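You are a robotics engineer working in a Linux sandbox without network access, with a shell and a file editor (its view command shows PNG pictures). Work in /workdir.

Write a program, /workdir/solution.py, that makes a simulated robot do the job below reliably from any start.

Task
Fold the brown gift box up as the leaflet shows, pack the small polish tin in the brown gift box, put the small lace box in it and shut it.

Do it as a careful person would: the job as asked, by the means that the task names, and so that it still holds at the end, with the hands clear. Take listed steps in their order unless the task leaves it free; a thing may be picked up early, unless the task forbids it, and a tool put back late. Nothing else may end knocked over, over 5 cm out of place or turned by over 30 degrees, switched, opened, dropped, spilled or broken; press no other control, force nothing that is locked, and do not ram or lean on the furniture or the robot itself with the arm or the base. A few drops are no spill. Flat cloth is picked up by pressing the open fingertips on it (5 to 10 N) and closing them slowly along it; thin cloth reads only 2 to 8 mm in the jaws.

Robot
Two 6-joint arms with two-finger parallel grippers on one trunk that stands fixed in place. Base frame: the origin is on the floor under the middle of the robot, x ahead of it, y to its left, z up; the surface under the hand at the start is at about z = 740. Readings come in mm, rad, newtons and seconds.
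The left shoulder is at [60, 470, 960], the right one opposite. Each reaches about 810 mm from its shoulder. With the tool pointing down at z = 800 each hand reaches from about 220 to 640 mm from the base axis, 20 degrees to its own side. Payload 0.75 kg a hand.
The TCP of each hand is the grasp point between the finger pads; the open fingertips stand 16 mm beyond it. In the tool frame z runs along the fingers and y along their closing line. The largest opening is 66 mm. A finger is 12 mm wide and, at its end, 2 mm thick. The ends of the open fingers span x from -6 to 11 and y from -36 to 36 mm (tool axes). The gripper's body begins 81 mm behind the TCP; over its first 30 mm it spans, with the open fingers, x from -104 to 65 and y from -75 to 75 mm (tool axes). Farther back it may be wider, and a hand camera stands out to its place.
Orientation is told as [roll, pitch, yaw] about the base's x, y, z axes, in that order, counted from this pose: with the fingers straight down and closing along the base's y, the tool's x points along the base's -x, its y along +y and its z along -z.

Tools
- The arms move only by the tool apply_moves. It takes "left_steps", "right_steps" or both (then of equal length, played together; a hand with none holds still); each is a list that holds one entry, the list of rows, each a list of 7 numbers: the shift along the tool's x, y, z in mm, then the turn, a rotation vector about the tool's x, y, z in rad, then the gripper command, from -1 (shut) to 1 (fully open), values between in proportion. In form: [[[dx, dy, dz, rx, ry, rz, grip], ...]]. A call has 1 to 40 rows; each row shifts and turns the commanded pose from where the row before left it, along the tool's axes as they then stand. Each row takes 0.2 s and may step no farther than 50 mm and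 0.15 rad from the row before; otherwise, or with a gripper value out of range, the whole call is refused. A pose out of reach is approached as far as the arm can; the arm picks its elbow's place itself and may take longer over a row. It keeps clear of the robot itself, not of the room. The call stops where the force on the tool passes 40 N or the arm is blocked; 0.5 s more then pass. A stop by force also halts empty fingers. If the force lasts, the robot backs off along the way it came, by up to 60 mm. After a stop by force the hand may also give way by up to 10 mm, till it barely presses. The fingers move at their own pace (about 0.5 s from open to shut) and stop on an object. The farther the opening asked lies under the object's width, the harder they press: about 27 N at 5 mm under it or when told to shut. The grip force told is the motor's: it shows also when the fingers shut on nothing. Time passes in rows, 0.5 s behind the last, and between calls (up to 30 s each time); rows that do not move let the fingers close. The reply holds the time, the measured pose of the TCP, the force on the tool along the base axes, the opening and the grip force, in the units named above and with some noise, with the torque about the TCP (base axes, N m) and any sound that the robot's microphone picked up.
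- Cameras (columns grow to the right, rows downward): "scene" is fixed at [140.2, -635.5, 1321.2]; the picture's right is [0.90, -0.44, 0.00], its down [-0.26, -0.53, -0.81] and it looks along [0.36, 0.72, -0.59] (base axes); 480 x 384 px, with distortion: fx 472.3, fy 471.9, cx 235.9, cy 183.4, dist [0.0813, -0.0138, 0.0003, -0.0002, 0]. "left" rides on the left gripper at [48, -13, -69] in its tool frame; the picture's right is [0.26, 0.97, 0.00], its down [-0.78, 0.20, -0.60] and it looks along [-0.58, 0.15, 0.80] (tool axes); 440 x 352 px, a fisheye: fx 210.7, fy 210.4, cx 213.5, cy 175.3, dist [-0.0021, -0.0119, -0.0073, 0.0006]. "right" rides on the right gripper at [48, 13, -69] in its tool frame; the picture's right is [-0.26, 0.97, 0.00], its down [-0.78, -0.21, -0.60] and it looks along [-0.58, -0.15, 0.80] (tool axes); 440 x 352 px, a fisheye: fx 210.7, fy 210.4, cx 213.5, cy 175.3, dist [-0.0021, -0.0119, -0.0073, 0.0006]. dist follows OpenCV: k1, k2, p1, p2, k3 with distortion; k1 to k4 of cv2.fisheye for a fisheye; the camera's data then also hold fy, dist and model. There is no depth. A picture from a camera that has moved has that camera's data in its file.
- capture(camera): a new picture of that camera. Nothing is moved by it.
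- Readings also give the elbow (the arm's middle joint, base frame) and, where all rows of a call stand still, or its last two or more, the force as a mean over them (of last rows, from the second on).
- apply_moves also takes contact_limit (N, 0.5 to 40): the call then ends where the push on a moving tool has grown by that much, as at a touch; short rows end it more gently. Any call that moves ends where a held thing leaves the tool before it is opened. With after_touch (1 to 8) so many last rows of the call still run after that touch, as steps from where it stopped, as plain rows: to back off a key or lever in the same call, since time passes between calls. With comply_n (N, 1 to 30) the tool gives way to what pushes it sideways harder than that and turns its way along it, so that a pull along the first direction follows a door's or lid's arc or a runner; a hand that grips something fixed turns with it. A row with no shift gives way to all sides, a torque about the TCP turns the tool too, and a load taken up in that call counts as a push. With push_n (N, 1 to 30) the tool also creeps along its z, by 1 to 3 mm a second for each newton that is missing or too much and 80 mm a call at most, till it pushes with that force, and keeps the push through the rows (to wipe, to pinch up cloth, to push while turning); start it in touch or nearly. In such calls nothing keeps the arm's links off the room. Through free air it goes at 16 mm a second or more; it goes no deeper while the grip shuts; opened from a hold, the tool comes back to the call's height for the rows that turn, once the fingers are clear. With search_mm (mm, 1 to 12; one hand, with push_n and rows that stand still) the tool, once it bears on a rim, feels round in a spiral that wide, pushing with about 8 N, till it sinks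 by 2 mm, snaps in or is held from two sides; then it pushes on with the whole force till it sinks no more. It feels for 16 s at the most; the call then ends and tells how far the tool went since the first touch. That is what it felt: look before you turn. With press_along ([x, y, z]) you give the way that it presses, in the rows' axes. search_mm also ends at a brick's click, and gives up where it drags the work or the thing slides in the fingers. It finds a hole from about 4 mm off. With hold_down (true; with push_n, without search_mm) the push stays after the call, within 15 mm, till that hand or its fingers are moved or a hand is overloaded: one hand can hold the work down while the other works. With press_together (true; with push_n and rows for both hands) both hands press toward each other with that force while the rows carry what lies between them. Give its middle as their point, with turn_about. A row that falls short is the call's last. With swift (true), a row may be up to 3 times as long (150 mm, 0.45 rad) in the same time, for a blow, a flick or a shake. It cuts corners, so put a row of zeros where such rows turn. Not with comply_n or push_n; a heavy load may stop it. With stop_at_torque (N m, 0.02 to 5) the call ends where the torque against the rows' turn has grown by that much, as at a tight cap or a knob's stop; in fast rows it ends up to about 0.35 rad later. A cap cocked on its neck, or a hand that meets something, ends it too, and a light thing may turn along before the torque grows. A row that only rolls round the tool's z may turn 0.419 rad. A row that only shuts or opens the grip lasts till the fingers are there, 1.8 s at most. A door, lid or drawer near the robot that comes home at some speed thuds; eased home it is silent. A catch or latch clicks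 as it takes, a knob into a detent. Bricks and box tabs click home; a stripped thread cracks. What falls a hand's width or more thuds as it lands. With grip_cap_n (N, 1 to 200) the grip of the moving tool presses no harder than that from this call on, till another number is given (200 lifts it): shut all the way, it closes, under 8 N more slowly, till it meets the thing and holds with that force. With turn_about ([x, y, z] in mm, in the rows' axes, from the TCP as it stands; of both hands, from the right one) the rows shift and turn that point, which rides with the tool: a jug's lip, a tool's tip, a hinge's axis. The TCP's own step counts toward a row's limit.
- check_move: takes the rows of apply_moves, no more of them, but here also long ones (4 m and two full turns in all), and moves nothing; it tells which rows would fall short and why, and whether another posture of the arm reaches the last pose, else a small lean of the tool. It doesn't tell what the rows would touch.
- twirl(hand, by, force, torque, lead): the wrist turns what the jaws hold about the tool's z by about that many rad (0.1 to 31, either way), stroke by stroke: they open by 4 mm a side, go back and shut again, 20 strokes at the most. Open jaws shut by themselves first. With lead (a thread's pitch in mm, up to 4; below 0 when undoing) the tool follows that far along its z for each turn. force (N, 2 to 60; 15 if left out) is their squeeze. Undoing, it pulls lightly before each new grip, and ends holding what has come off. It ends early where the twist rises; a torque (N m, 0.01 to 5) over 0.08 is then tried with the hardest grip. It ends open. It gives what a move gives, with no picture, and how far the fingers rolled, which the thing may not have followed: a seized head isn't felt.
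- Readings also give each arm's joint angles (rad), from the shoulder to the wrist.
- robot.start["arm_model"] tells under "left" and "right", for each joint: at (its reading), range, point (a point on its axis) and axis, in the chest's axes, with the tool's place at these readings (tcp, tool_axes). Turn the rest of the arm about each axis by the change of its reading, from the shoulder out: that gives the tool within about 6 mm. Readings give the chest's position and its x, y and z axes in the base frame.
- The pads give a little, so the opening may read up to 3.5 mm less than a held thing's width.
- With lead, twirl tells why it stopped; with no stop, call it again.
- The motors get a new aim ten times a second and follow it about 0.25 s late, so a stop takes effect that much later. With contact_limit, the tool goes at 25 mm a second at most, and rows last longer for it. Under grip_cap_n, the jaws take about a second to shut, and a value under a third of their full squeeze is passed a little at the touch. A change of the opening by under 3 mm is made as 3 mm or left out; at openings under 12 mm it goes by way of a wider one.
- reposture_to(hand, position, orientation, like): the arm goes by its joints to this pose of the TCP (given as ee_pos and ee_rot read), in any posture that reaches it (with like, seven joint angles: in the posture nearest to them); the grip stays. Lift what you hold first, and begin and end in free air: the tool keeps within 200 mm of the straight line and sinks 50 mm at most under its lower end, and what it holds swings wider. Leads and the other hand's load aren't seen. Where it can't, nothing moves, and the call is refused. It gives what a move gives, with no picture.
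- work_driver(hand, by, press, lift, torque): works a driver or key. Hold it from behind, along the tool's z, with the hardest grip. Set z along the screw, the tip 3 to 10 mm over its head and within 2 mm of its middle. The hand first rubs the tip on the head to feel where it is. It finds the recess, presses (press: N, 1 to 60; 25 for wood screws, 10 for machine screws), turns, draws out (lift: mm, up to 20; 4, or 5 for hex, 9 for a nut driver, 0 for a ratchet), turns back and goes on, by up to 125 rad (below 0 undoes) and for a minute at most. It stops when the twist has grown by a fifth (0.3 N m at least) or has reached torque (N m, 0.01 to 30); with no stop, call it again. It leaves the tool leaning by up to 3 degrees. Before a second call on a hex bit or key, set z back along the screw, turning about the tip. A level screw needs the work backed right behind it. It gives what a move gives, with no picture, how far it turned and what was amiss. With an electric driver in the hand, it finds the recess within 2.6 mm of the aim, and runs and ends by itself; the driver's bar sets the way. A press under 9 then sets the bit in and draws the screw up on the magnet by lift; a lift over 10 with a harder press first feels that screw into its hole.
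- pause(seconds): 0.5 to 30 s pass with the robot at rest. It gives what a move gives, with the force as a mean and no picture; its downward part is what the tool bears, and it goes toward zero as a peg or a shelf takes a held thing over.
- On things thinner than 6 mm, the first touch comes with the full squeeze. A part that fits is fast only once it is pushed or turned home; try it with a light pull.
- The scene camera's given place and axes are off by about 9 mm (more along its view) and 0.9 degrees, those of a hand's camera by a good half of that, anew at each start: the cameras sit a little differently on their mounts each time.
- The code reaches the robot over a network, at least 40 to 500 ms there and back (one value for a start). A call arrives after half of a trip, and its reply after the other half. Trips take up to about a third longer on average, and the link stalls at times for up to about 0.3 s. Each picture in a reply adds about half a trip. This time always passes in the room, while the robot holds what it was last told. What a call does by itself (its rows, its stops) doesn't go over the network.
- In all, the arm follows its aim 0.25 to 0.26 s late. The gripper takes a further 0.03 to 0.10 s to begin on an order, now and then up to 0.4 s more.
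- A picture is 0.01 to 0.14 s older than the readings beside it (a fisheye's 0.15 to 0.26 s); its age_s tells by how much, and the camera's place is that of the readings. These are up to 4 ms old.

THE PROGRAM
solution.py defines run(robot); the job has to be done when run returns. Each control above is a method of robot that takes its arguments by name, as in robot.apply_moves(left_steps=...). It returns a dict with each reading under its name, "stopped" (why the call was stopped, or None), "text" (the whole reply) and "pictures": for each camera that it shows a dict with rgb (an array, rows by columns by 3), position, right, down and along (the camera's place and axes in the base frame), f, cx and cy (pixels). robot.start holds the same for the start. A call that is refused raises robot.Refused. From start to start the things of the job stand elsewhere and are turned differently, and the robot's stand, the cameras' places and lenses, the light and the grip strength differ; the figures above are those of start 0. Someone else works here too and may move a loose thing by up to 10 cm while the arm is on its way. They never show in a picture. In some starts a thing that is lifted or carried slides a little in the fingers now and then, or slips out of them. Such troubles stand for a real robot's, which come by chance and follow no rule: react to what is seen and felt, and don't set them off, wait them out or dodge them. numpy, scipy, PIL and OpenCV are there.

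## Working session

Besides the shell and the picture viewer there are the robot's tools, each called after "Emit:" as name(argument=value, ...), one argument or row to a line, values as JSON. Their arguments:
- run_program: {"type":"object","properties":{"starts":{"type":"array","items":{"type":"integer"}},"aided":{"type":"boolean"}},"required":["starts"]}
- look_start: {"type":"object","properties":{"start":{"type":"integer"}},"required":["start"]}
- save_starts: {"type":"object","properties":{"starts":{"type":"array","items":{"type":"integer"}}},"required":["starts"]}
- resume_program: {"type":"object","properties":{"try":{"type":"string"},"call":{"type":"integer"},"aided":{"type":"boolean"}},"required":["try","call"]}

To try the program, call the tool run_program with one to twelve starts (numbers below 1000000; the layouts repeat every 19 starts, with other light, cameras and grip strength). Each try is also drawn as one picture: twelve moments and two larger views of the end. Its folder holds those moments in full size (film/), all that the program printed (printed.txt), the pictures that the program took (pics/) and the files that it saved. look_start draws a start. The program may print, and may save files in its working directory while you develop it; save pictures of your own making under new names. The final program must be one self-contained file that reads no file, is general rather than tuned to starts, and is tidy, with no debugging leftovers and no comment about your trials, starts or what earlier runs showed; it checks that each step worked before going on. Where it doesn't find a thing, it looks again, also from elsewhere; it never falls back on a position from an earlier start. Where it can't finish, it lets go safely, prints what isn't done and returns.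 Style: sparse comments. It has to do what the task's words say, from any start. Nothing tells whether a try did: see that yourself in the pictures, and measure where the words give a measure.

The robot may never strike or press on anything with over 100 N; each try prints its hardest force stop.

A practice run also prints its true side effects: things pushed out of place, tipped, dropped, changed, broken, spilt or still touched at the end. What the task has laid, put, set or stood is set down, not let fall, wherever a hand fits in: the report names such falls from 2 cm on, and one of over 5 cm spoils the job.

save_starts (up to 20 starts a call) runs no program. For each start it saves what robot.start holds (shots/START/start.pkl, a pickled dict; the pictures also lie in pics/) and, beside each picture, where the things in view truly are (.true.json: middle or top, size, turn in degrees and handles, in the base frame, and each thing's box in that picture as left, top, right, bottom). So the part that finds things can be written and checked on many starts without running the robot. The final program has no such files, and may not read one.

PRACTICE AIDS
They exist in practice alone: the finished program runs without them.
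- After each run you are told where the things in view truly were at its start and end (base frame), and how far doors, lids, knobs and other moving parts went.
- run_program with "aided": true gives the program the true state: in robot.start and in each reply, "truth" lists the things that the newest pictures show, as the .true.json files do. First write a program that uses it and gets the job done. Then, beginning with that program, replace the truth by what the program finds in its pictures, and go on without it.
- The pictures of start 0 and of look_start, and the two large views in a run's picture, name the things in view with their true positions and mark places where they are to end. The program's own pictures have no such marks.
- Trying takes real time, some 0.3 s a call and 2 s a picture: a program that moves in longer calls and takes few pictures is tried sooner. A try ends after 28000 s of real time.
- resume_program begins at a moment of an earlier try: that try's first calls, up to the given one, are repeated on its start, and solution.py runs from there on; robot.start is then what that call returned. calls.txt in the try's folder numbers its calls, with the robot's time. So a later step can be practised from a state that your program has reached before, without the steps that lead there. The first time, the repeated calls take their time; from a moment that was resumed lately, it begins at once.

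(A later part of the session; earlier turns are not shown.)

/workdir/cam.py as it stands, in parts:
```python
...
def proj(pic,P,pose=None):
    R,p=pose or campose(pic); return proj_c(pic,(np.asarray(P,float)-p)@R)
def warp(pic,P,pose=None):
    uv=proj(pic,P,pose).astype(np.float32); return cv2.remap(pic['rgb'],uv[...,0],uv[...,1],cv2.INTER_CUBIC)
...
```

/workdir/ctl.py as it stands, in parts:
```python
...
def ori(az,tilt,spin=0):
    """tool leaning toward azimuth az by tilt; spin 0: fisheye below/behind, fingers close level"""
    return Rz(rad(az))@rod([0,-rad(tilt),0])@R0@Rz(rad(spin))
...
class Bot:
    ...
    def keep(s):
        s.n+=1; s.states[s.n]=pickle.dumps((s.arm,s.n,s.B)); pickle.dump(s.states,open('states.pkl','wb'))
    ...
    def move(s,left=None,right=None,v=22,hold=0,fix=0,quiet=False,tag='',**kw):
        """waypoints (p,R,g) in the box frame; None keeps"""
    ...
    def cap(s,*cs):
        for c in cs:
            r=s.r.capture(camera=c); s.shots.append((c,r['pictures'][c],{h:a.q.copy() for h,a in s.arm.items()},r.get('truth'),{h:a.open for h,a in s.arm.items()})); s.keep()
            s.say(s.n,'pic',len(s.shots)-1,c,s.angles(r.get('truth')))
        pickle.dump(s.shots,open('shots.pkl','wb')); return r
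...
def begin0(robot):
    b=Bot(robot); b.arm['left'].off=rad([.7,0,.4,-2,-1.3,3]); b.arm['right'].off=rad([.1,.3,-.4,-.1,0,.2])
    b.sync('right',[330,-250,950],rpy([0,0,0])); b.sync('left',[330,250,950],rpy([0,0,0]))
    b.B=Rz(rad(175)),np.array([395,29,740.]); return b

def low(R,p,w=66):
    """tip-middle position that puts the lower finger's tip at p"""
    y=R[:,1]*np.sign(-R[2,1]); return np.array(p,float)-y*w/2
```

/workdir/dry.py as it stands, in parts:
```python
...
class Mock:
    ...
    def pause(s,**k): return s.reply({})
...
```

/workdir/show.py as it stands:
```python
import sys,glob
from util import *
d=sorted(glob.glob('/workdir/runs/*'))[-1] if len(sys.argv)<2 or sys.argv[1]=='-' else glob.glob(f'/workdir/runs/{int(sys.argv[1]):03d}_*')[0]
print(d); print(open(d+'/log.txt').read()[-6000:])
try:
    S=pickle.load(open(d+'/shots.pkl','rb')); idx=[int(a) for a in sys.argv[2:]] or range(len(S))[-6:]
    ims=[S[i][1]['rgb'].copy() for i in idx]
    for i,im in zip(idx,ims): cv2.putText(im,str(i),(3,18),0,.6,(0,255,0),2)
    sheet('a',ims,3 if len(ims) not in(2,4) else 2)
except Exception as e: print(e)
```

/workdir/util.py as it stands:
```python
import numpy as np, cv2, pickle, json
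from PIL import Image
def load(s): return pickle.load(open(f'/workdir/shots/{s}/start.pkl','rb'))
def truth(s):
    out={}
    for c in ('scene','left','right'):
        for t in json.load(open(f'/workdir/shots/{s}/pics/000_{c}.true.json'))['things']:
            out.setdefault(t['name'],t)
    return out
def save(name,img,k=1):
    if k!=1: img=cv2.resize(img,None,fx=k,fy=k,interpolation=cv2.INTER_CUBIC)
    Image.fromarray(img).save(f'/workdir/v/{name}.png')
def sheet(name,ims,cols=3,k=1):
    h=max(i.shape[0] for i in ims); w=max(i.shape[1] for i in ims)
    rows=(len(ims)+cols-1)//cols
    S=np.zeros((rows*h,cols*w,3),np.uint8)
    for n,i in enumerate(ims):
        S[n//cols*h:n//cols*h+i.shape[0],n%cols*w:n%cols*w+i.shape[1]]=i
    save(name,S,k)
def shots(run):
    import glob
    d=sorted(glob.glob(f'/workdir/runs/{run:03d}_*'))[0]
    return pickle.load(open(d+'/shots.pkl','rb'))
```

```bash
cd /workdir; python3 show.py
```

```text
/workdir/runs/013_start0
9  R (0.2,46.6,5.2) e(0.2,1.6,-0.3) r0.7 o0 box [391.0, 25.0, 741.0] 175.0 0 
11  L (-1.1,-144.9,26.8) e(-1.1,1.1,0.5) r0.2 o66 box [391.0, 25.0, 741.0] 175.0 0 
12  L (-0.1,-142.7,11.9) e(-0.1,1.3,0.6) r0.1 o66 box [391.0, 24.0, 741.0] 175.0 0 
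13  L (0.4,-135.7,11.3) e(0.4,1.3,0.0) r0.9 o66 box [391.0, 24.0, 741.0] 175.0 0 
14  L (-0.4,-135.0,19.7) e(-0.4,1.0,-1.6) r0.6 o66 box [391.0, 23.0, 741.0] 175.0 0 fw=3 iw=2 wt=2
15  L (-0.6,-132.8,30.1) e(-0.6,1.1,-1.1) r0.5 o66 box [391.0, 23.0, 741.0] 174.0 0 fw=5 iw=6 wt=6
16  L (-1.0,-128.6,41.5) e(-1.0,1.4,0.2) r0.5 o66 box [391.0, 23.0, 741.0] 174.0 0 fw=7 iw=11 wt=11
17  L (-1.2,-121.2,54.3) e(-1.2,2.8,3.0) r1.1 o66 box [391.0, 22.0, 741.0] 174.0 0 fw=9 iw=14 wt=20
18  L (1.3,-109.0,64.1) e(1.3,7.0,2.8) r0.9 o66 box [391.0, 22.0, 741.0] 174.0 0 iw=-2 wt=4
19  L (1.4,-99.2,67.4) e(1.4,6.8,1.1) r0.9 o66 box [391.0, 22.0, 741.0] 174.0 0 iw=-2 wt=4
20  L (1.6,-87.4,67.0) e(1.6,6.6,0.7) r0.7 o66 box [391.0, 22.0, 741.0] 174.0 0 iw=-2 wt=4
21  L (1.4,-73.1,67.6) e(1.4,5.9,1.3) r0.8 o66 box [391.0, 22.0, 741.0] 174.0 0 iw=-2 wt=4
22 pic 0 left box [391.0, 22.0, 741.0] 174.0 0 iw=-2 wt=4
23  L (-1.3,-119.2,52.0) e(-1.3,-0.2,0.7) r0.3 o66 box [391.0, 22.0, 741.0] 174.0 0 iw=-2 wt=4
24  L (-0.6,-158.7,41.5) e(-0.6,0.3,0.2) r0.3 o66 box [391.0, 22.0, 741.0] 174.0 0 iw=-2 wt=4
25 pic 1 left box [391.0, 22.0, 741.0] 174.0 0 iw=-2 wt=4
26 pic 2 right box [391.0, 22.0, 741.0] 174.0 0 iw=-2 wt=4
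```

```bash
cd /workdir && ls && cat ctl.py && cat solution.py
```

```text
__pycache__
an1.py
an2.py
an3.py
an4.py
an5.py
an6.py
cam.py
ctl.py
dry.py
fit4.pkl
flat.py
kin.py
lib0.py
pics
runs
shots
show.py
solution.py
start0
util.py
v
import numpy as np, pickle
from scipy.spatial.transform import Rotation as Rot
from kin import *
R0=np.diag([-1.,1,-1]); TIP=np.array([3.,0,16]); HANDS=('left','right'); rad=np.radians; KP=np.array([130,275,230,30,37,15.])
def rpy(r): return Rot.from_euler('xyz',r).as_matrix()@R0
def unit(v): v=np.asarray(v,float); return v/np.linalg.norm(v)
def Rz(a): return rod([0,0,a])
def ori(az,tilt,spin=0):
    """tool leaning toward azimuth az by tilt; spin 0: fisheye below/behind, fingers close level"""
    return Rz(rad(az))@rod([0,-rad(tilt),0])@R0@Rz(rad(spin))
class Arm:
    def __init__(s,start,h):
        s.F=np.zeros(3); s.h=h; s.k=Kin(start,h); s.off=np.zeros(6); s.g=1.
        s.lag=np.array([[-2.5,5.5,0,-3,-3,-2],[2.5,47.5,11,2,5,2]])/1000; s.dir=np.zeros(6,int); s.read(start)
    def read(s,r):
        s.q=s.k.ik(np.array(r[s.h+'_ee_pos']),rpy(r[s.h+'_ee_rot']),np.array(r[s.h+'_joint angles'])[J])[0]; s.open=r[s.h+'_opening']
    def tip(s,q=None):
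        p,R=s.k.fk((s.q if q is None else q)+s.off); return p+R@TIP,R
    def solve(s,p,R,q):
        q,e=s.k.ik(p-R@TIP,R,q+s.off); return q-s.off,e
    def lagat(s,q,d):
        p,R,A,P=s.k.chain(q); r=lambda c:A[1]@np.cross(c-P[1],[0,0,-9.81e-3])
        g=.8*r((P[1]+P[2])/2)+.9*r((P[2]+P[4])/2)+.9*r(p-R[:,2]*130)
        l=s.lag[d,np.arange(6)].copy(); l[1]+=(g-8.7)*(.0015,.0043)[d[1]]; return l
    def rows(s,poses):
        out=[]
        for p,R,g,F in poses:
            q,e=s.solve(p,R,s.qd); d=q-s.qd
            if e>1: raise ValueError(f'{s.h} no ik {p}')
            _,_,A,P=s.k.chain(q+s.off); Jt=np.cross(A,p-P)/1000/KP[:,None]; d=d+Jt@(F-s.F)*.3; s.F=F
            s.dir=np.where(abs(d)>2e-4,d<0,s.dir).astype(int); s.qd=q; s.qc=q-s.lagat(q,s.dir)+Jt@F
            if np.any(s.qc<s.k.rng[:,0]+.005) or np.any(s.qc>s.k.rng[:,1]-.005): raise ValueError(f'{s.h} limit {p} {s.qc}')
            pc,Rc=s.k.fk(s.qc); out.append([*map(float,s.Rc.T@(pc-s.pc)),*map(float,rlog(s.Rc.T@Rc)),float(g)]); s.pc,s.Rc,s.g=pc,Rc,g
            s.p,s.R=np.array(p,float),R
        return out
class Bot:
    def __init__(s,robot,state=None):
        s.r=robot; s.last=robot.start; s.log=open('log.txt','w'); s.shots=[]; s.n=0; s.B=np.eye(3),np.zeros(3); s.states={}
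        if state: s.arm,s.n,s.B=pickle.loads(state)
        else: s.arm={h:Arm(robot.start,h) for h in HANDS}
    def keep(s):
        s.n+=1; s.states[s.n]=pickle.dumps((s.arm,s.n,s.B)); pickle.dump(s.states,open('states.pkl','wb'))
    def say(s,*a): print(*a,file=s.log,flush=True)
    def sync(s,h,p,R):
        a=s.arm[h]; a.pc,a.Rc=np.array(p,float),R
        s.last=s.r.reposture_to(hand=h,position=list(map(float,p)),orientation=list(map(float,Rot.from_matrix(R@R0).as_euler('xyz'))))
        a.read(s.last); a.qd=a.q.copy(); a.p,a.R=a.tip(); s.keep()
    def W(s,p): return s.B[0]@np.array(p,float)+s.B[1]
    def angles(s,t=None):
        t=t or s.last.get('truth') or []
        for x in t:
            if x['name']=='brown gift box': box=f"box {x['centre']} {x['yaw']} {x['tilt']}"; break
        else: box=''
        return box+' '+' '.join(''.join(w[0] if len(x['name'].split())>4 else w for w in x['name'].split()[3:])+f"={x['now']:.0f}" for x in sorted(t,key=lambda x:x['name']) if 'now' in x and abs(x['now'])>.7)
    def move(s,left=None,right=None,v=22,hold=0,fix=0,quiet=False,tag='',**kw):
        """waypoints (p,R,g) in the box frame; None keeps"""
        paths={h:([w] if isinstance(w,tuple) else w) for h,w in(('left',left),('right',right)) if w is not None}
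        cur={h:(s.arm[h].p,s.arm[h].R,s.arm[h].g,s.arm[h].F) for h in paths}; dense={h:[] for h in paths}
        for i in range(max(map(len,paths.values()))):
            nxt={}; n=1
            for h,w in paths.items():
                p,R,g,F=(tuple(w[min(i,len(w)-1)])+(None,)*3)[:4]; c=cur[h]
                nxt[h]=(c[0] if p is None else s.W(p),c[1] if R is None else s.B[0]@R,c[2] if g is None else g,c[3] if F is None else s.B[0]@np.array(F,float))
                n=max(n,np.ceil(np.linalg.norm(nxt[h][3]-c[3])/4),np.ceil(np.linalg.norm(nxt[h][0]-c[0])/v),np.ceil(np.linalg.norm(rlog(c[1].T@nxt[h][1]))/min(.09,v/100)))
            for h in paths:
                c,d=cur[h],nxt[h]; rv=rlog(c[1].T@d[1])
                dense[h]+=[(c[0]+(d[0]-c[0])*t,c[1]@rod(rv*t),c[2]+(d[2]-c[2])*t,c[3]+(d[3]-c[3])*t) for t in np.arange(1,n+1)/n]
            cur=nxt
        s.send({h:s.arm[h].rows(dense[h]+dense[h][-1:]*hold) for h in paths},**kw)
        for _ in range(fix):
            rows={}
            for h in paths:
                a=s.arm[h]
                if np.linalg.norm(a.tip()[0]-a.p)<.8: continue
                e=a.qd-a.q; same=(e<0)==a.dir; a.lag[a.dir,np.arange(6)]-=e*np.where(same,.8,.7)
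                a.qd=np.where(same|(abs(e)<.0015),a.qd,a.q); rows[h]=a.rows([(a.p,a.R,a.g,a.F)])
            if rows: s.send(rows)
        if not quiet: s.report(paths,tag)
    def report(s,hs,tag=''):
        extra=[l for l in s.last['text'].split('\n') if not any(k in l for k in('_ee_','_ft_','torque:','opening:','grip_force','joint angles','elbow:','chest','time_s','mean force','joints allow','stop'))]
        o=[]
        for h in hs:
            a=s.arm[h]; p,R=a.tip(); f=lambda v:'('+','.join(f'{x:.1f}' for x in v)+')'
            o.append(f'{h[0].upper()} {f(s.B[0].T@(p-s.B[1]))} e{f(s.B[0].T@(p-a.p))} r{np.degrees(np.linalg.norm(rlog(R@a.R.T))):.1f} o{a.open:.0f}')
        s.say(s.n,tag,*o,s.angles(),*extra)
    def send(s,rows,**kw):
        n=max(map(len,rows.values()))
        for i in range(0,n,40):
            s.last=s.r.apply_moves(**{h+'_steps':[r[i:i+40]] for h,r in rows.items()},**kw)
            for a in s.arm.values(): a.read(s.last)
            if s.last['stopped']:
                s.say('STOP',s.last['stopped'])
                for h in rows:
                    a=s.arm[h]; a.pc,a.Rc=a.k.fk(a.q); a.qd=a.q.copy(); a.p,a.R=a.tip(); a.F=np.zeros(3)
                s.keep(); return
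            s.keep()
    def cap(s,*cs):
        for c in cs:
            r=s.r.capture(camera=c); s.shots.append((c,r['pictures'][c],{h:a.q.copy() for h,a in s.arm.items()},r.get('truth'),{h:a.open for h,a in s.arm.items()})); s.keep()
            s.say(s.n,'pic',len(s.shots)-1,c,s.angles(r.get('truth')))
        pickle.dump(s.shots,open('shots.pkl','wb')); return r
    def boxfrom(s,t):
        x=[x for x in t if x['name']=='brown gift box'][0]; s.B=Rz(rad(x['yaw'])),np.array([*x['centre'][:2],740.])
def state(run,n):
    import glob
    return pickle.load(open(glob.glob(f'/workdir/runs/{run:03d}_*')[0]+'/states.pkl','rb'))[n]
def begin0(robot):
    b=Bot(robot); b.arm['left'].off=rad([.7,0,.4,-2,-1.3,3]); b.arm['right'].off=rad([.1,.3,-.4,-.1,0,.2])
    b.sync('right',[330,-250,950],rpy([0,0,0])); b.sync('left',[330,250,950],rpy([0,0,0]))
    b.B=Rz(rad(175)),np.array([395,29,740.]); return b

def low(R,p,w=66):
    """tip-middle position that puts the lower finger's tip at p"""
    y=R[:,1]*np.sign(-R[2,1]); return np.array(p,float)-y*w/2
import sys; sys.path.insert(0,'/workdir')
from ctl import *
def run(robot):
    b=Bot(robot,state(10,8)); R=ori(90,20,-90); f=lambda y,z,R=R:low(R,[0,y,z])
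    b.boxfrom(b.last['truth']); N=6
    b.move(right=[([0,0,25],None,None,[0,0,0]),([0,45,25],),([0,45,5.5],),(None,None,None,[0,0,-12])],v=8,hold=1); b.boxfrom(b.last['truth'])
    b.move(left=(f(-177,15),R,1,[0,0,0]),fix=1); b.move(left=(f(-175,0),),v=4); b.move(left=(f(-168,0),None,None,[0,N,-1]),v=3,hold=1)
    for y,z in((-167,10),(-165,20),(-161,30),(-155,40),(-147,50),(-137,55),(-125,55),(-110,55)):
        b.move(left=(f(y,z),None,None,[0,N if z<45 else 3,0]),v=5)
    b.cap('left')
    R2=ori(90,50,-90)
    b.move(left=(f(-150,40),None,None,[0,0,0]),v=6); b.move(left=(f(-190,30),),hold=3); b.cap('left','right')
```

View /workdir/start0/pics/000_scene.png

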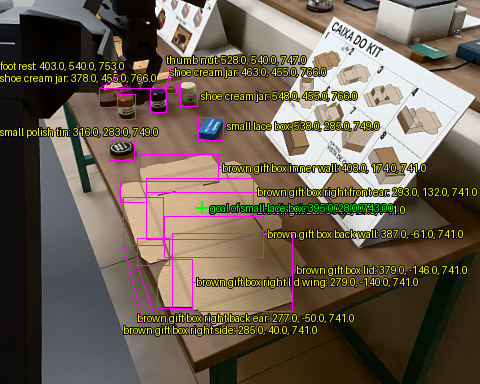

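```bash
cd /workdir && cat kin.py cam.py flat.py util.py dry.py show.py; ls runs v | head -80
```

```text
import numpy as np
from scipy.spatial.transform import Rotation as Rot
J=[0,1,3,4,5,6]
def skew(a): return np.array([[0,-a[2],a[1]],[a[2],0,-a[0]],[-a[1],a[0],0]])
def rod(v):
    t=np.sqrt(v[0]*v[0]+v[1]*v[1]+v[2]*v[2])
    if t<1e-12: return np.eye(3)
    K=skew(np.asarray(v)/t); return np.eye(3)+np.sin(t)*K+(1-np.cos(t))*K@K
def rlog(R): return Rot.from_matrix(R).as_rotvec()
class Kin:
    def __init__(s,start,h):
        m=start['arm_model'][h]; c=np.array([0,0,960.])
        s.at=np.array(m['at'])[J]; s.rng=np.array(m['range'])[J]; s.pt=np.array(m['point'])[J]+c
        s.ax=np.array(m['axis'])[J]; s.ax/=np.linalg.norm(s.ax,axis=1)[:,None]
        s.tcp=np.array(m['tcp'])+c; u,_,vt=np.linalg.svd(np.array(m['tool_axes']).T); s.R=u@vt
    def chain(s,q):
        R=np.eye(3); t=np.zeros(3); A=[]; P=[]
        for i in range(6):
            A.append(R@s.ax[i]); P.append(R@s.pt[i]+t)
            Ri=rod(s.ax[i]*(q[i]-s.at[i])); t=t+R@(s.pt[i]-Ri@s.pt[i]); R=R@Ri
        return R@s.tcp+t,R@s.R,np.array(A),np.array(P)
    def fk(s,q): return s.chain(q)[:2]
    def jac(s,q):
        p,R,A,P=s.chain(q); return np.vstack([np.cross(A,p-P).T,A.T])
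    def ik(s,p,R,q,it=30):
        q=np.array(q,float); W=np.array([1,1,1,200,200,200.])
        for _ in range(it):
            pp,RR,A,P=s.chain(q); e=np.r_[p-pp,rlog(R@RR.T)]*W
            if np.abs(e).max()<1e-3: break
            Jm=np.vstack([np.cross(A,pp-P).T,A.T])*W[:,None]
            d=np.linalg.solve(Jm.T@Jm+np.eye(6)*20,Jm.T@e); q+=d*min(1,0.4/np.abs(d).max())
        return q,np.abs(e).max()
    def ok(s,p,R,q,m=0.03):
        q,e=s.ik(p,R,q); return e<0.5 and np.all(q>s.rng[:,0]+m) and np.all(q<s.rng[:,1]-m),q
import numpy as np, cv2
from scipy.spatial.transform import Rotation as Rot
def campose(pic):
    M=np.column_stack([pic['right'],pic['down'],pic['along']]); u,_,vt=np.linalg.svd(M)
    return u@vt,np.array(pic['position'],float)
def proj_c(pic,q):
    d=pic['dist']; z=q[...,2]
    if pic['model']=='fisheye':
        r=np.hypot(q[...,0],q[...,1])+1e-9; t=np.arctan2(r,z); t2=t*t
        s=t*(1+t2*(d[0]+t2*(d[1]+t2*(d[2]+t2*d[3]))))/r
        x,y=q[...,0]*s,q[...,1]*s
    else:
        z=np.maximum(z,1); x,y=q[...,0]/z,q[...,1]/z; r2=np.minimum(x*x+y*y,2); k=1+r2*(d[0]+r2*(d[1]+r2*d[4]))
        x,y=x*k+2*d[2]*x*y+d[3]*(r2+2*x*x),y*k+d[2]*(r2+2*y*y)+2*d[3]*x*y
    return np.stack([pic['cx']+pic['f']*x,pic['cy']+pic['fy']*y],-1)
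def proj(pic,P,pose=None):
    R,p=pose or campose(pic); return proj_c(pic,(np.asarray(P,float)-p)@R)
def warp(pic,P,pose=None):
    uv=proj(pic,P,pose).astype(np.float32); return cv2.remap(pic['rgb'],uv[...,0],uv[...,1],cv2.INTER_CUBIC)
def Rz(a): return np.array([[np.cos(a),-np.sin(a),0],[np.sin(a),np.cos(a),0],[0,0,1]])
import numpy as np, cv2
from cam import *; from kin import rod, rlog
from scipy.ndimage import map_coordinates
T=2.8
HALF=[(0,277),(66,277),(77,237.3),(82,237.3),(82.5,229.5),(121.5,215),(121.5,164),(111,142),(100,129),(88,121),None,
 (89.5,118),(122,118),(132.5,99.5),(132.5,63),(134.3,63),(134.3,-63),(132.5,-63),(132.5,-105),(123,-123),(89.5,-123),None,
 (82.5,-123),(80,-167),(65,-167),(63,-171),(32,-171),(30,-167),(0,-167),None,
 (30,-58.5),(30,-62.5),(65,-62.5),(65,-58.5),(30,-58.5)]
def samples(half=HALF,step=3.):
    P=[];N=[];E=[]
    for sg in(1,-1):
        for i,(a,b) in enumerate(zip(half,half[1:])):
            if a is None or b is None: continue
            a,b=np.array(a,float),np.array(b,float); L=np.linalg.norm(b-a)
            if L<9: continue
            d=(b-a)/L; n=np.array([-d[1],d[0]])
            for t in np.linspace(3,L-3,max(2,int(L/step))):
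                P.append(np.r_[(a+d*t)*[sg,1],T]); N.append(np.r_[n*[sg,1],0]); E.append(i)
    return np.array(P),np.array(N),np.array(E)
SP,SN,SE=samples()
def prep(pic):
    g=pic['rgb'].astype(np.float32); v=cv2.GaussianBlur(g[...,1]*0.6+g[...,0]*0.4,(0,0),0.7)
    dark=(cv2.GaussianBlur(g.max(2),(0,0),1)<48).astype(np.uint8)
    dark=cv2.morphologyEx(dark,cv2.MORPH_OPEN,np.ones((5,5),np.uint8))
    return v,cv2.dilate(dark,np.ones((7,7),np.uint8))>0
def measure(pic,v,bad,pose,L,P=SP,N=SN):
    u=proj(pic,P,pose); t=proj(pic,P+np.cross([0,0,1],N),pose)-u; o=proj(pic,P+N,pose)-u
    n=np.stack([-t[:,1],t[:,0]],1); n/=np.linalg.norm(n,axis=1)[:,None]; n*=np.sign((n*o).sum(1))[:,None]
    s=np.arange(-L-1,L+1.01,.5); Q=u[:,None]+n[:,None]*s[None,:,None]
    I=map_coordinates(v,[Q[...,1],Q[...,0]],order=1,mode='nearest')
    B=map_coordinates(bad.astype(np.uint8),[Q[...,1],Q[...,0]],order=0,cval=1)>0
    G=(I[:,:-4]-I[:,4:])/(I[:,:-4]+20); G[B[:,2:-2]]=0; s=s[2:-2]
    k=np.argmax(G*np.exp(-.5*(s/L)**2),1); i=np.arange(len(k)); kk=np.clip(k,1,len(s)-2)
    a,b,c=G[i,kk-1],G[i,kk],G[i,kk+1]
    d=s[kk]+.5*np.clip(.5*(a-c)/np.minimum(a-2*b+c,-1e-6),-1,1)
    front=((P-pose[1])@pose[0])[:,2]>0
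    ok=(b>0.06)&(k==kk)&~B[:,B.shape[1]//2]&front&(a>0)&(c>0)
    return u,n,d,ok,G
def bump(pose,x): return rod(x[3:])@pose[0],pose[1]+x[:3]
def fit(pic,pose):
    v,bad=prep(pic); best=None
    for L in(25,18,12,8,5,3,2,2):
        u,n,d,ok,_=measure(pic,v,bad,pose,L); tgt=u+n*d[:,None]; x=np.zeros(6); p0=pose
        for it in range(4):
            u=proj(pic,SP,pose); r=((tgt-u)*n).sum(1)
            Jm=np.stack([((proj(pic,SP,bump(pose,np.eye(6)[j]*e))-u)*n).sum(1)/e for j,e in enumerate([.1]*3+[1e-4]*3)],1)
            w=ok/(1+(r/(L*.25))**2)**(2 if L<6 else 1)
            Hs=Jm.T@(Jm*w[:,None]); dx=np.linalg.solve(Hs+np.diag([.01]*3+[100]*3)*(L if L>4 else .01),Jm.T@(w*r)); pose=bump(pose,dx)
    return pose,r,ok,np.linalg.inv(Hs+1e-6*np.eye(6))
def draw(pic,pose,ok=None):
    im=pic['rgb'].copy()
    for i,u in enumerate(proj(pic,SP,pose)): cv2.circle(im,(int(round(u[0])),int(round(u[1]))),0,(0,255,0) if ok is None or ok[i] else (255,0,0))
    return im
import numpy as np, cv2, pickle, json
from PIL import Image
def load(s): return pickle.load(open(f'/workdir/shots/{s}/start.pkl','rb'))
def truth(s):
    out={}
    for c in ('scene','left','right'):
        for t in json.load(open(f'/workdir/shots/{s}/pics/000_{c}.true.json'))['things']:
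            out.setdefault(t['name'],t)
    return out
def save(name,img,k=1):
    if k!=1: img=cv2.resize(img,None,fx=k,fy=k,interpolation=cv2.INTER_CUBIC)
    Image.fromarray(img).save(f'/workdir/v/{name}.png')
def sheet(name,ims,cols=3,k=1):
    h=max(i.shape[0] for i in ims); w=max(i.shape[1] for i in ims)
    rows=(len(ims)+cols-1)//cols
    S=np.zeros((rows*h,cols*w,3),np.uint8)
    for n,i in enumerate(ims):
        S[n//cols*h:n//cols*h+i.shape[0],n%cols*w:n%cols*w+i.shape[1]]=i
    save(name,S,k)
def shots(run):
    import glob
    d=sorted(glob.glob(f'/workdir/runs/{run:03d}_*'))[0]
    return pickle.load(open(d+'/shots.pkl','rb'))
"""kinematic dry run of solution.py: python3 dry.py [start] or dry.py run call"""
import sys,os,runpy
from util import *; import ctl; from ctl import *
class Mock:
    def __init__(s,n,st=None):
        s.start=load(n); s.start['truth']=list(truth(n).values()); s.b=None
    def reply(s,hs):
        r=dict(s.start)
        for h,a in s.b.arm.items():
            q=getattr(a,'qd',a.q) if hs.get(h) is None else hs[h]; p,R=a.k.fk(q)
            r[h+'_ee_pos']=p; r[h+'_ee_rot']=Rot.from_matrix(R@R0).as_euler('xyz'); r[h+'_joint angles']=np.insert(q,2,0); r[h+'_opening']=33*(a.g+1)
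        if len(sys.argv)>2: r['truth']=[dict(name='brown gift box',centre=list(s.b.B[1]),yaw=np.degrees(np.arctan2(s.b.B[0][1,0],s.b.B[0][0,0])),tilt=0)]
        return r
    def reposture_to(s,hand,position,orientation,**k):
        a=s.b.arm[hand]; return s.reply({hand:a.k.ik(a.pc,a.Rc,a.q)[0]})
    def apply_moves(s,**k):
        for h in HANDS:
            for r in k.get(h+'_steps',[[]])[0]:
                assert np.linalg.norm(r[:3])<=50 and np.linalg.norm(r[3:6])<=.15 and abs(r[6])<=1,(h,r)
        return s.reply({})
    def pause(s,**k): return s.reply({})
    def capture(s,camera): return s.reply({})
m=Mock(int(sys.argv[1]) if len(sys.argv)>1 else 0); init=Bot.__init__
def hook(s,*a,**k): init(s,*a,**k); m.b=s
Bot.__init__=hook; Bot.keep=lambda s:setattr(s,'n',s.n+1); ctl.DRY=True
os.makedirs('/tmp/dry',exist_ok=True); os.chdir('/tmp/dry')
runpy.run_path('/workdir/solution.py')['run'](m); print('dry ok',m.b.n)
import sys,glob
from util import *
d=sorted(glob.glob('/workdir/runs/*'))[-1] if len(sys.argv)<2 or sys.argv[1]=='-' else glob.glob(f'/workdir/runs/{int(sys.argv[1]):03d}_*')[0]
print(d); print(open(d+'/log.txt').read()[-6000:])
try:
    S=pickle.load(open(d+'/shots.pkl','rb')); idx=[int(a) for a in sys.argv[2:]] or range(len(S))[-6:]
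    ims=[S[i][1]['rgb'].copy() for i in idx]
    for i,im in zip(idx,ims): cv2.putText(im,str(i),(3,18),0,.6,(0,255,0),2)
    sheet('a',ims,3 if len(ims) not in(2,4) else 2)
except Exception as e: print(e)
runs:
002_start0
003_start0
004_start0
005_start0
006_start0
007_start0
008_start0
009_start0
010_start0
011_start0
012_start0
013_start0

v:
a.png
b.png
```

```bash
cd /workdir && python3 -c "
from util import *
t=truth(0)
for x in (t if isinstance(t,list) else t.values()): print(x)
" | cut -c1-420 | head -40
```

```text
{'name': 'brown gift box', 'centre': [395.0, 29.0, 741.0], 'size': [173.0, 133.0, 3.0], 'yaw': 175.0, 'tilt': 0, 'foot_top_z': [740.0, 743.0], 'box': [146, 178, 253, 239]}
{'name': 'small polish tin', 'centre': [316.0, 283.0, 749.0], 'size': [54.0, 53.0, 19.0], 'yaw': -86.0, 'tilt': 0, 'foot_top_z': [740.0, 759.0], 'box': [109, 141, 134, 160]}
{'name': 'brown gift box inside', 'top': [395.0, 28.0, 743.0], 'size': [146.0, 96.0], 'yaw': 175.0}
{'name': 'small lace box', 'centre': [538.0, 285.0, 749.0], 'size': [75.0, 42.0, 18.0], 'yaw': -131.0, 'tilt': 0, 'foot_top_z': [740.0, 758.0], 'box': [198, 117, 223, 140]}
{'name': 'shoe cream jar', 'centre': [378.0, 455.0, 766.0], 'size': [41.0, 41.0, 53.0], 'yaw': -85.0, 'tilt': 0, 'foot_top_z': [740.0, 793.0], 'box': [117, 94, 135, 119]}
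{'name': 'brown gift box right back ear', 'centre': [277.0, -50.0, 741.0], 'handles': [[279.0, -71.0, 741.0]], 'moves': 'turns', 'axis': [-1.0, 0.09, 0.0], 'pivot': [278.0, -23.0, 741.0], 'now': 0.0, 'shut_open': [90.0, 0.0], 'box': [137, 238, 169, 265]}
{'name': 'brown gift box right side', 'centre': [285.0, 40.0, 741.0], 'moves': 'turns', 'axis': [0.09, 1.0, 0.0], 'pivot': [309.0, 37.0, 741.0], 'now': 0.0, 'shut_open': [90.0, 0.0], 'box': [123, 197, 163, 245]}
{'name': 'brown gift box back wall', 'centre': [387.0, -61.0, 741.0], 'moves': 'turns', 'axis': [-1.0, 0.09, 0.0], 'pivot': [389.0, -37.0, 741.0], 'now': -0.0, 'shut_open': [90.0, 0.0], 'box': [164, 216, 263, 257]}
{'name': 'brown gift box right lid wing', 'centre': [279.0, -140.0, 741.0], 'handles': [[264.0, -150.0, 741.0]], 'moves': 'turns', 'axis': [0.09, 1.0, 0.0], 'pivot': [297.0, -139.0, 741.0], 'now': 0.0, 'shut_open': [90.0, 0.0], 'box': [157, 259, 192, 308]}
{'name': 'foot rest', 'centre': [403.0, 540.0, 753.0], 'size': [148.0, 55.0, 26.0], 'yaw': 0.0, 'tilt': 0, 'foot_top_z': [740.0, 766.0], 'box': [99, 88, 150, 107]}
{'name': 'brown gift box lid', 'centre': [379.0, -146.0, 741.0], 'moves': 'turns', 'axis': [-1.0, 0.09, 0.0], 'pivot': [384.0, -85.0, 741.0], 'now': -0.0, 'shut_open': [90.0, 0.0], 'box': [172, 233, 292, 311]}
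{'name': 'brown gift box right front ear', 'centre': [293.0, 132.0, 741.0], 'handles': [[300.0, 154.0, 741.0]], 'moves': 'turns', 'axis': [1.0, -0.09, 0.0], 'pivot': [290.0, 103.0, 741.0], 'now': -0.0, 'shut_open': [90.0, 0.0], 'box': [120, 181, 146, 202]}
{'name': 'brown gift box inner wall', 'centre': [408.0, 174.0, 741.0], 'handles': [[410.0, 190.0, 741.0]], 'moves': 'turns', 'axis': [1.0, -0.09, 0.0], 'pivot': [406.0, 150.0, 741.0], 'now': -0.0, 'shut_open': [90.0, 0.0], 'box': [139, 154, 218, 181]}
{'name': 'thumb nut', 'centre': [528.0, 540.0, 747.0], 'size': [25.0, 24.0, 14.0], 'yaw': 0.0, 'tilt': 0, 'foot_top_z': [740.0, 754.0], 'box': [166, 85, 176, 93]}
```

```bash
cd /workdir && python3 -c "
from util import *
S=shots(13)
print(len(S))
import glob
for d in sorted(glob.glob('runs/*')):
    try:
        S=pickle.load(open(d+'/shots.pkl','rb')); print(d,len(S),[s[0] if isinstance(s,tuple) else type(s) for s in S][:6])
    except Exception as e: print(d,e)
"; ls runs/013_start0 runs/013_start0/film; cat runs/013_start0/log.txt; cat an3.py
```

```text
3
runs/002_start0 [Errno 2] No such file or directory: 'runs/002_start0/shots.pkl'
runs/003_start0 14 ['right', 'right', 'right', 'right', 'right', 'left']
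runs/004_start0 44 ['left', 'left', 'left', 'left', 'left', 'left']
runs/005_start0 8 ['left', 'right', 'left', 'right', 'left', 'right']
runs/006_start0 8 ['right', 'left', 'scene', 'left', 'left', 'scene']
runs/007_start0 [Errno 2] No such file or directory: 'runs/007_start0/shots.pkl'
runs/008_start0 [Errno 2] No such file or directory: 'runs/008_start0/shots.pkl'
runs/009_start0 [Errno 2] No such file or directory: 'runs/009_start0/shots.pkl'
runs/010_start0 4 ['left', 'left', 'left', 'left']
runs/011_start0 8 ['right', 'right', 'right', 'right', 'right', 'right']
runs/012_start0 2 ['right', 'left']
runs/013_start0 3 ['left', 'left', 'right']
runs/013_start0:
calls.txt
film
film.png
log.txt
pics
printed.txt
shots.pkl
solution.py
states.pkl

runs/013_start0/film:
00_0s.png
01_7s.png
02_7s.png
03_13s.png
04_19s.png
05_19s.png
06_24s.png
07_24s.png
08_29s.png
09_36s.png
10_36s.png
11_39s.png
9  R (0.2,46.6,5.2) e(0.2,1.6,-0.3) r0.7 o0 box [391.0, 25.0, 741.0] 175.0 0 
11  L (-1.1,-144.9,26.8) e(-1.1,1.1,0.5) r0.2 o66 box [391.0, 25.0, 741.0] 175.0 0 
12  L (-0.1,-142.7,11.9) e(-0.1,1.3,0.6) r0.1 o66 box [391.0, 24.0, 741.0] 175.0 0 
13  L (0.4,-135.7,11.3) e(0.4,1.3,0.0) r0.9 o66 box [391.0, 24.0, 741.0] 175.0 0 
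14  L (-0.4,-135.0,19.7) e(-0.4,1.0,-1.6) r0.6 o66 box [391.0, 23.0, 741.0] 175.0 0 fw=3 iw=2 wt=2
15  L (-0.6,-132.8,30.1) e(-0.6,1.1,-1.1) r0.5 o66 box [391.0, 23.0, 741.0] 174.0 0 fw=5 iw=6 wt=6
16  L (-1.0,-128.6,41.5) e(-1.0,1.4,0.2) r0.5 o66 box [391.0, 23.0, 741.0] 174.0 0 fw=7 iw=11 wt=11
17  L (-1.2,-121.2,54.3) e(-1.2,2.8,3.0) r1.1 o66 box [391.0, 22.0, 741.0] 174.0 0 fw=9 iw=14 wt=20
18  L (1.3,-109.0,64.1) e(1.3,7.0,2.8) r0.9 o66 box [391.0, 22.0, 741.0] 174.0 0 iw=-2 wt=4
19  L (1.4,-99.2,67.4) e(1.4,6.8,1.1) r0.9 o66 box [391.0, 22.0, 741.0] 174.0 0 iw=-2 wt=4
20  L (1.6,-87.4,67.0) e(1.6,6.6,0.7) r0.7 o66 box [391.0, 22.0, 741.0] 174.0 0 iw=-2 wt=4
21  L (1.4,-73.1,67.6) e(1.4,5.9,1.3) r0.8 o66 box [391.0, 22.0, 741.0] 174.0 0 iw=-2 wt=4
22 pic 0 left box [391.0, 22.0, 741.0] 174.0 0 iw=-2 wt=4
23  L (-1.3,-119.2,52.0) e(-1.3,-0.2,0.7) r0.3 o66 box [391.0, 22.0, 741.0] 174.0 0 iw=-2 wt=4
24  L (-0.6,-158.7,41.5) e(-0.6,0.3,0.2) r0.3 o66 box [391.0, 22.0, 741.0] 174.0 0 iw=-2 wt=4
25 pic 1 left box [391.0, 22.0, 741.0] 174.0 0 iw=-2 wt=4
26 pic 2 right box [391.0, 22.0, 741.0] 174.0 0 iw=-2 wt=4
from util import *; from flat import *; from kin import *; from lib0 import rpy
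from scipy.optimize import least_squares
np.set_printoptions(precision=1,suppress=True,linewidth=200)
S=shots(4); st,data=pickle.load(open('runs/004_start0/data.pkl','rb')); F=pickle.load(open('fit4.pkl','rb'))
K={h:Kin(st,h) for h in('left','right')}
obs={'left':[],'right':[]}; prev=None
for (c,pic,r,_),(c,pose,C,g,n),d in zip(S,F,data):
    q=np.array(r[c+'_joint angles'])[J]; k=K[c]; pe,Re=np.array(r[c+'_ee_pos']),rpy(r[c+'_ee_rot'])
    q,_=k.ik(pe,Re,q); R,p=campose(pic); dr=np.sign(q-prev) if prev is not None else q*0; prev=q
    if g>130: obs[c].append((q,Re.T@R,Re.T@(p-pe),pose,C,dr))
def grav(k,q):
    p,R,A,P=k.chain(q); com=[(P[1]+P[2])/2,(P[2]+P[4])/2,p-R[:,2]*130-R[:,0]*10]; m=[.8,.9,.9]; first=[1,2,5]
    return np.array([sum(mm*A[j]@np.cross((c-P[j])/1000,[0,0,-9.81]) for c,mm,f in zip(com,m,first) if j<=f) for j in range(6)])
def run(use):
    def res(x,show=False):
        out=[]; RB=Rz(np.radians(175)+x[2]); pB=np.array([395+x[0],29+x[1],740.])
        for n,h in enumerate(('left','right')):
            y=x[3+n*30:33+n*30]; k=K[h]; E=[]
            for q,Rm,pm,pose,C,dr in obs[h]:
                g=grav(k,q)
                p,R=k.fk(q+y[:6]+y[12:18]*g*use[0]+y[18:24]*np.tanh(g/.02)*use[1]+y[24:30]*dr*use[2]); pc=p+R@(pm+y[6:9]); Rc=R@rod(y[9:12])@Rm
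                e=np.r_[pose[1]-RB.T@(pc-pB),rlog(pose[0]@(RB.T@Rc).T)]; E.append(e*[1,1,1,57,57,57])
                out+=list(np.linalg.solve(np.linalg.cholesky(C*.25+np.diag([.3]*3+[.002]*3)**2),e))
            if show: print(h,'rms',np.sqrt((np.array(E)**2).mean(0)).round(2).tolist(),'\n off',np.degrees(y[:6]),'cam',y[6:9],np.degrees(y[9:12]),'flex',np.degrees(y[12:18]).round(2).tolist(),'play',np.degrees(y[18:24]).round(2).tolist(),'dir',np.degrees(y[24:30]).round(2).tolist())
            out+=list(y/([.03]*6+[4]*3+[.01]*3+[.02]*18))
        return np.r_[out,x[:2]/.3,x[2]/.005]
    s=least_squares(res,np.zeros(63),x_scale=np.r_[1,1,.01,([.01]*6+[1]*3+[.01]*21)*2]); print(use,s.cost,s.x[:3]*[1,1,57]); res(s.x,True)
for u in((0,0,0),(1,0,0),(1,1,0),(1,1,1)): run(u)
print(obs['left'][0][1:3],obs['right'][0][1:3])
```

```bash
cd /workdir && python3 -c "
from util import *; from cam import *
S=shots(4); F=pickle.load(open('fit4.pkl','rb'))
X,Y=np.meshgrid(np.arange(-160,160,.5),np.arange(300,-200,-.5)); P=np.stack([X,Y,X*0+2.8],-1)
acc=[]
for (c,pic,r,_),(c,pose,C,g,n) in zip(S,F):
    if g>130:
        uv=proj(pic,P,pose); w=warp(pic,P,pose).astype(float)
        ok=(uv[...,0]>0)&(uv[...,0]<439)&(uv[...,1]>0)&(uv[...,1]<351)&(w.max(2)>50)
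        d=np.linalg.norm(P-pose[1],axis=-1); acc.append((w,ok/d**6))
im=sum(w*k[...,None] for w,k in acc)/(sum(k for w,k in acc)[...,None]+1e-30)
im=np.clip((im-im.min())*1.2,0,255).astype(np.uint8)
save('b',im)
"
```

```text
(no output)
```

View /workdir/v/b.png

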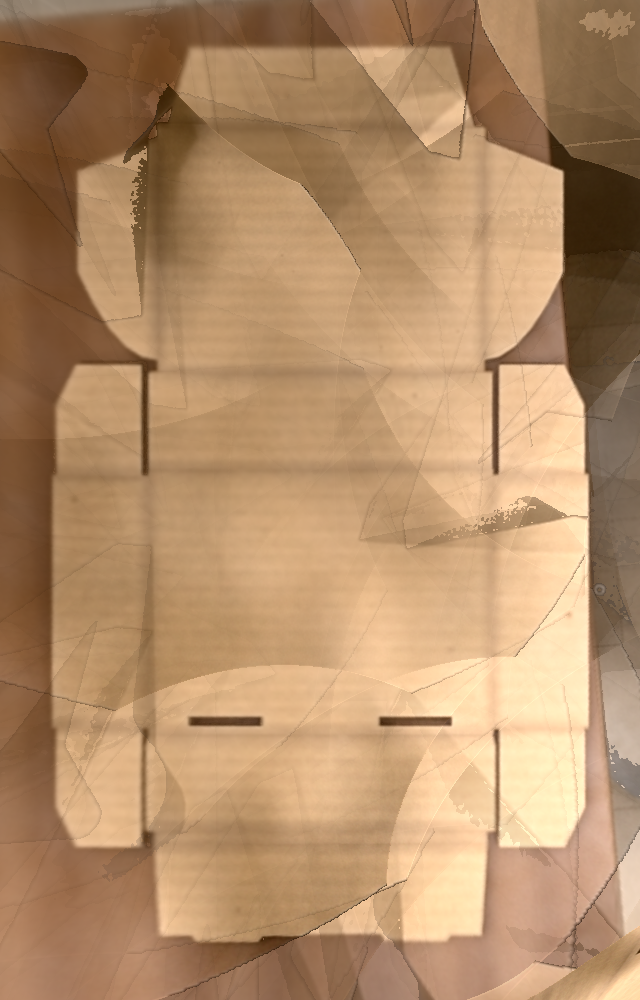

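```bash
cd /workdir && cat > solution.py <<'E'
import sys; sys.path.insert(0,'/workdir')
from ctl import *
def run(robot):
    b=begin0(robot); H=ori(90,35,0); R=ori(-90,15,90); f=lambda y,z,R=R:low(R,[0,y,z])
    b.move(left=([0,70,40],H,-1),right=(f(290,30),R,1),fix=1); b.cap('left')
    b.move(left=[([0,90,15],),([0,90,6],),(None,None,None,[0,0,-10])],v=8,hold=1); N=5
    b.move(right=(f(283,0),),v=6); b.move(right=(f(277,0),None,None,[0,-N,-1]),v=3,hold=1)
    for a in (5,10,20,30,40,50):
        c,s=np.cos(rad(a)),np.sin(rad(a))
        b.move(right=(f(114.4+162*c,162*s),None,None,[0,-N*c,-N*s]),v=6)
    b.cap('scene')
    b.move(right=(f(114.4+162*c,162*s),None,None,[0,0,0]),v=6)
    b.move(right=(f(114.4+200*c,200*s),),hold=3); b.cap('scene','left')
    robot.pause(seconds=10); b.keep(); b.cap('scene')
E
python3 dry.py 0
```

```text
dry ok 20
```

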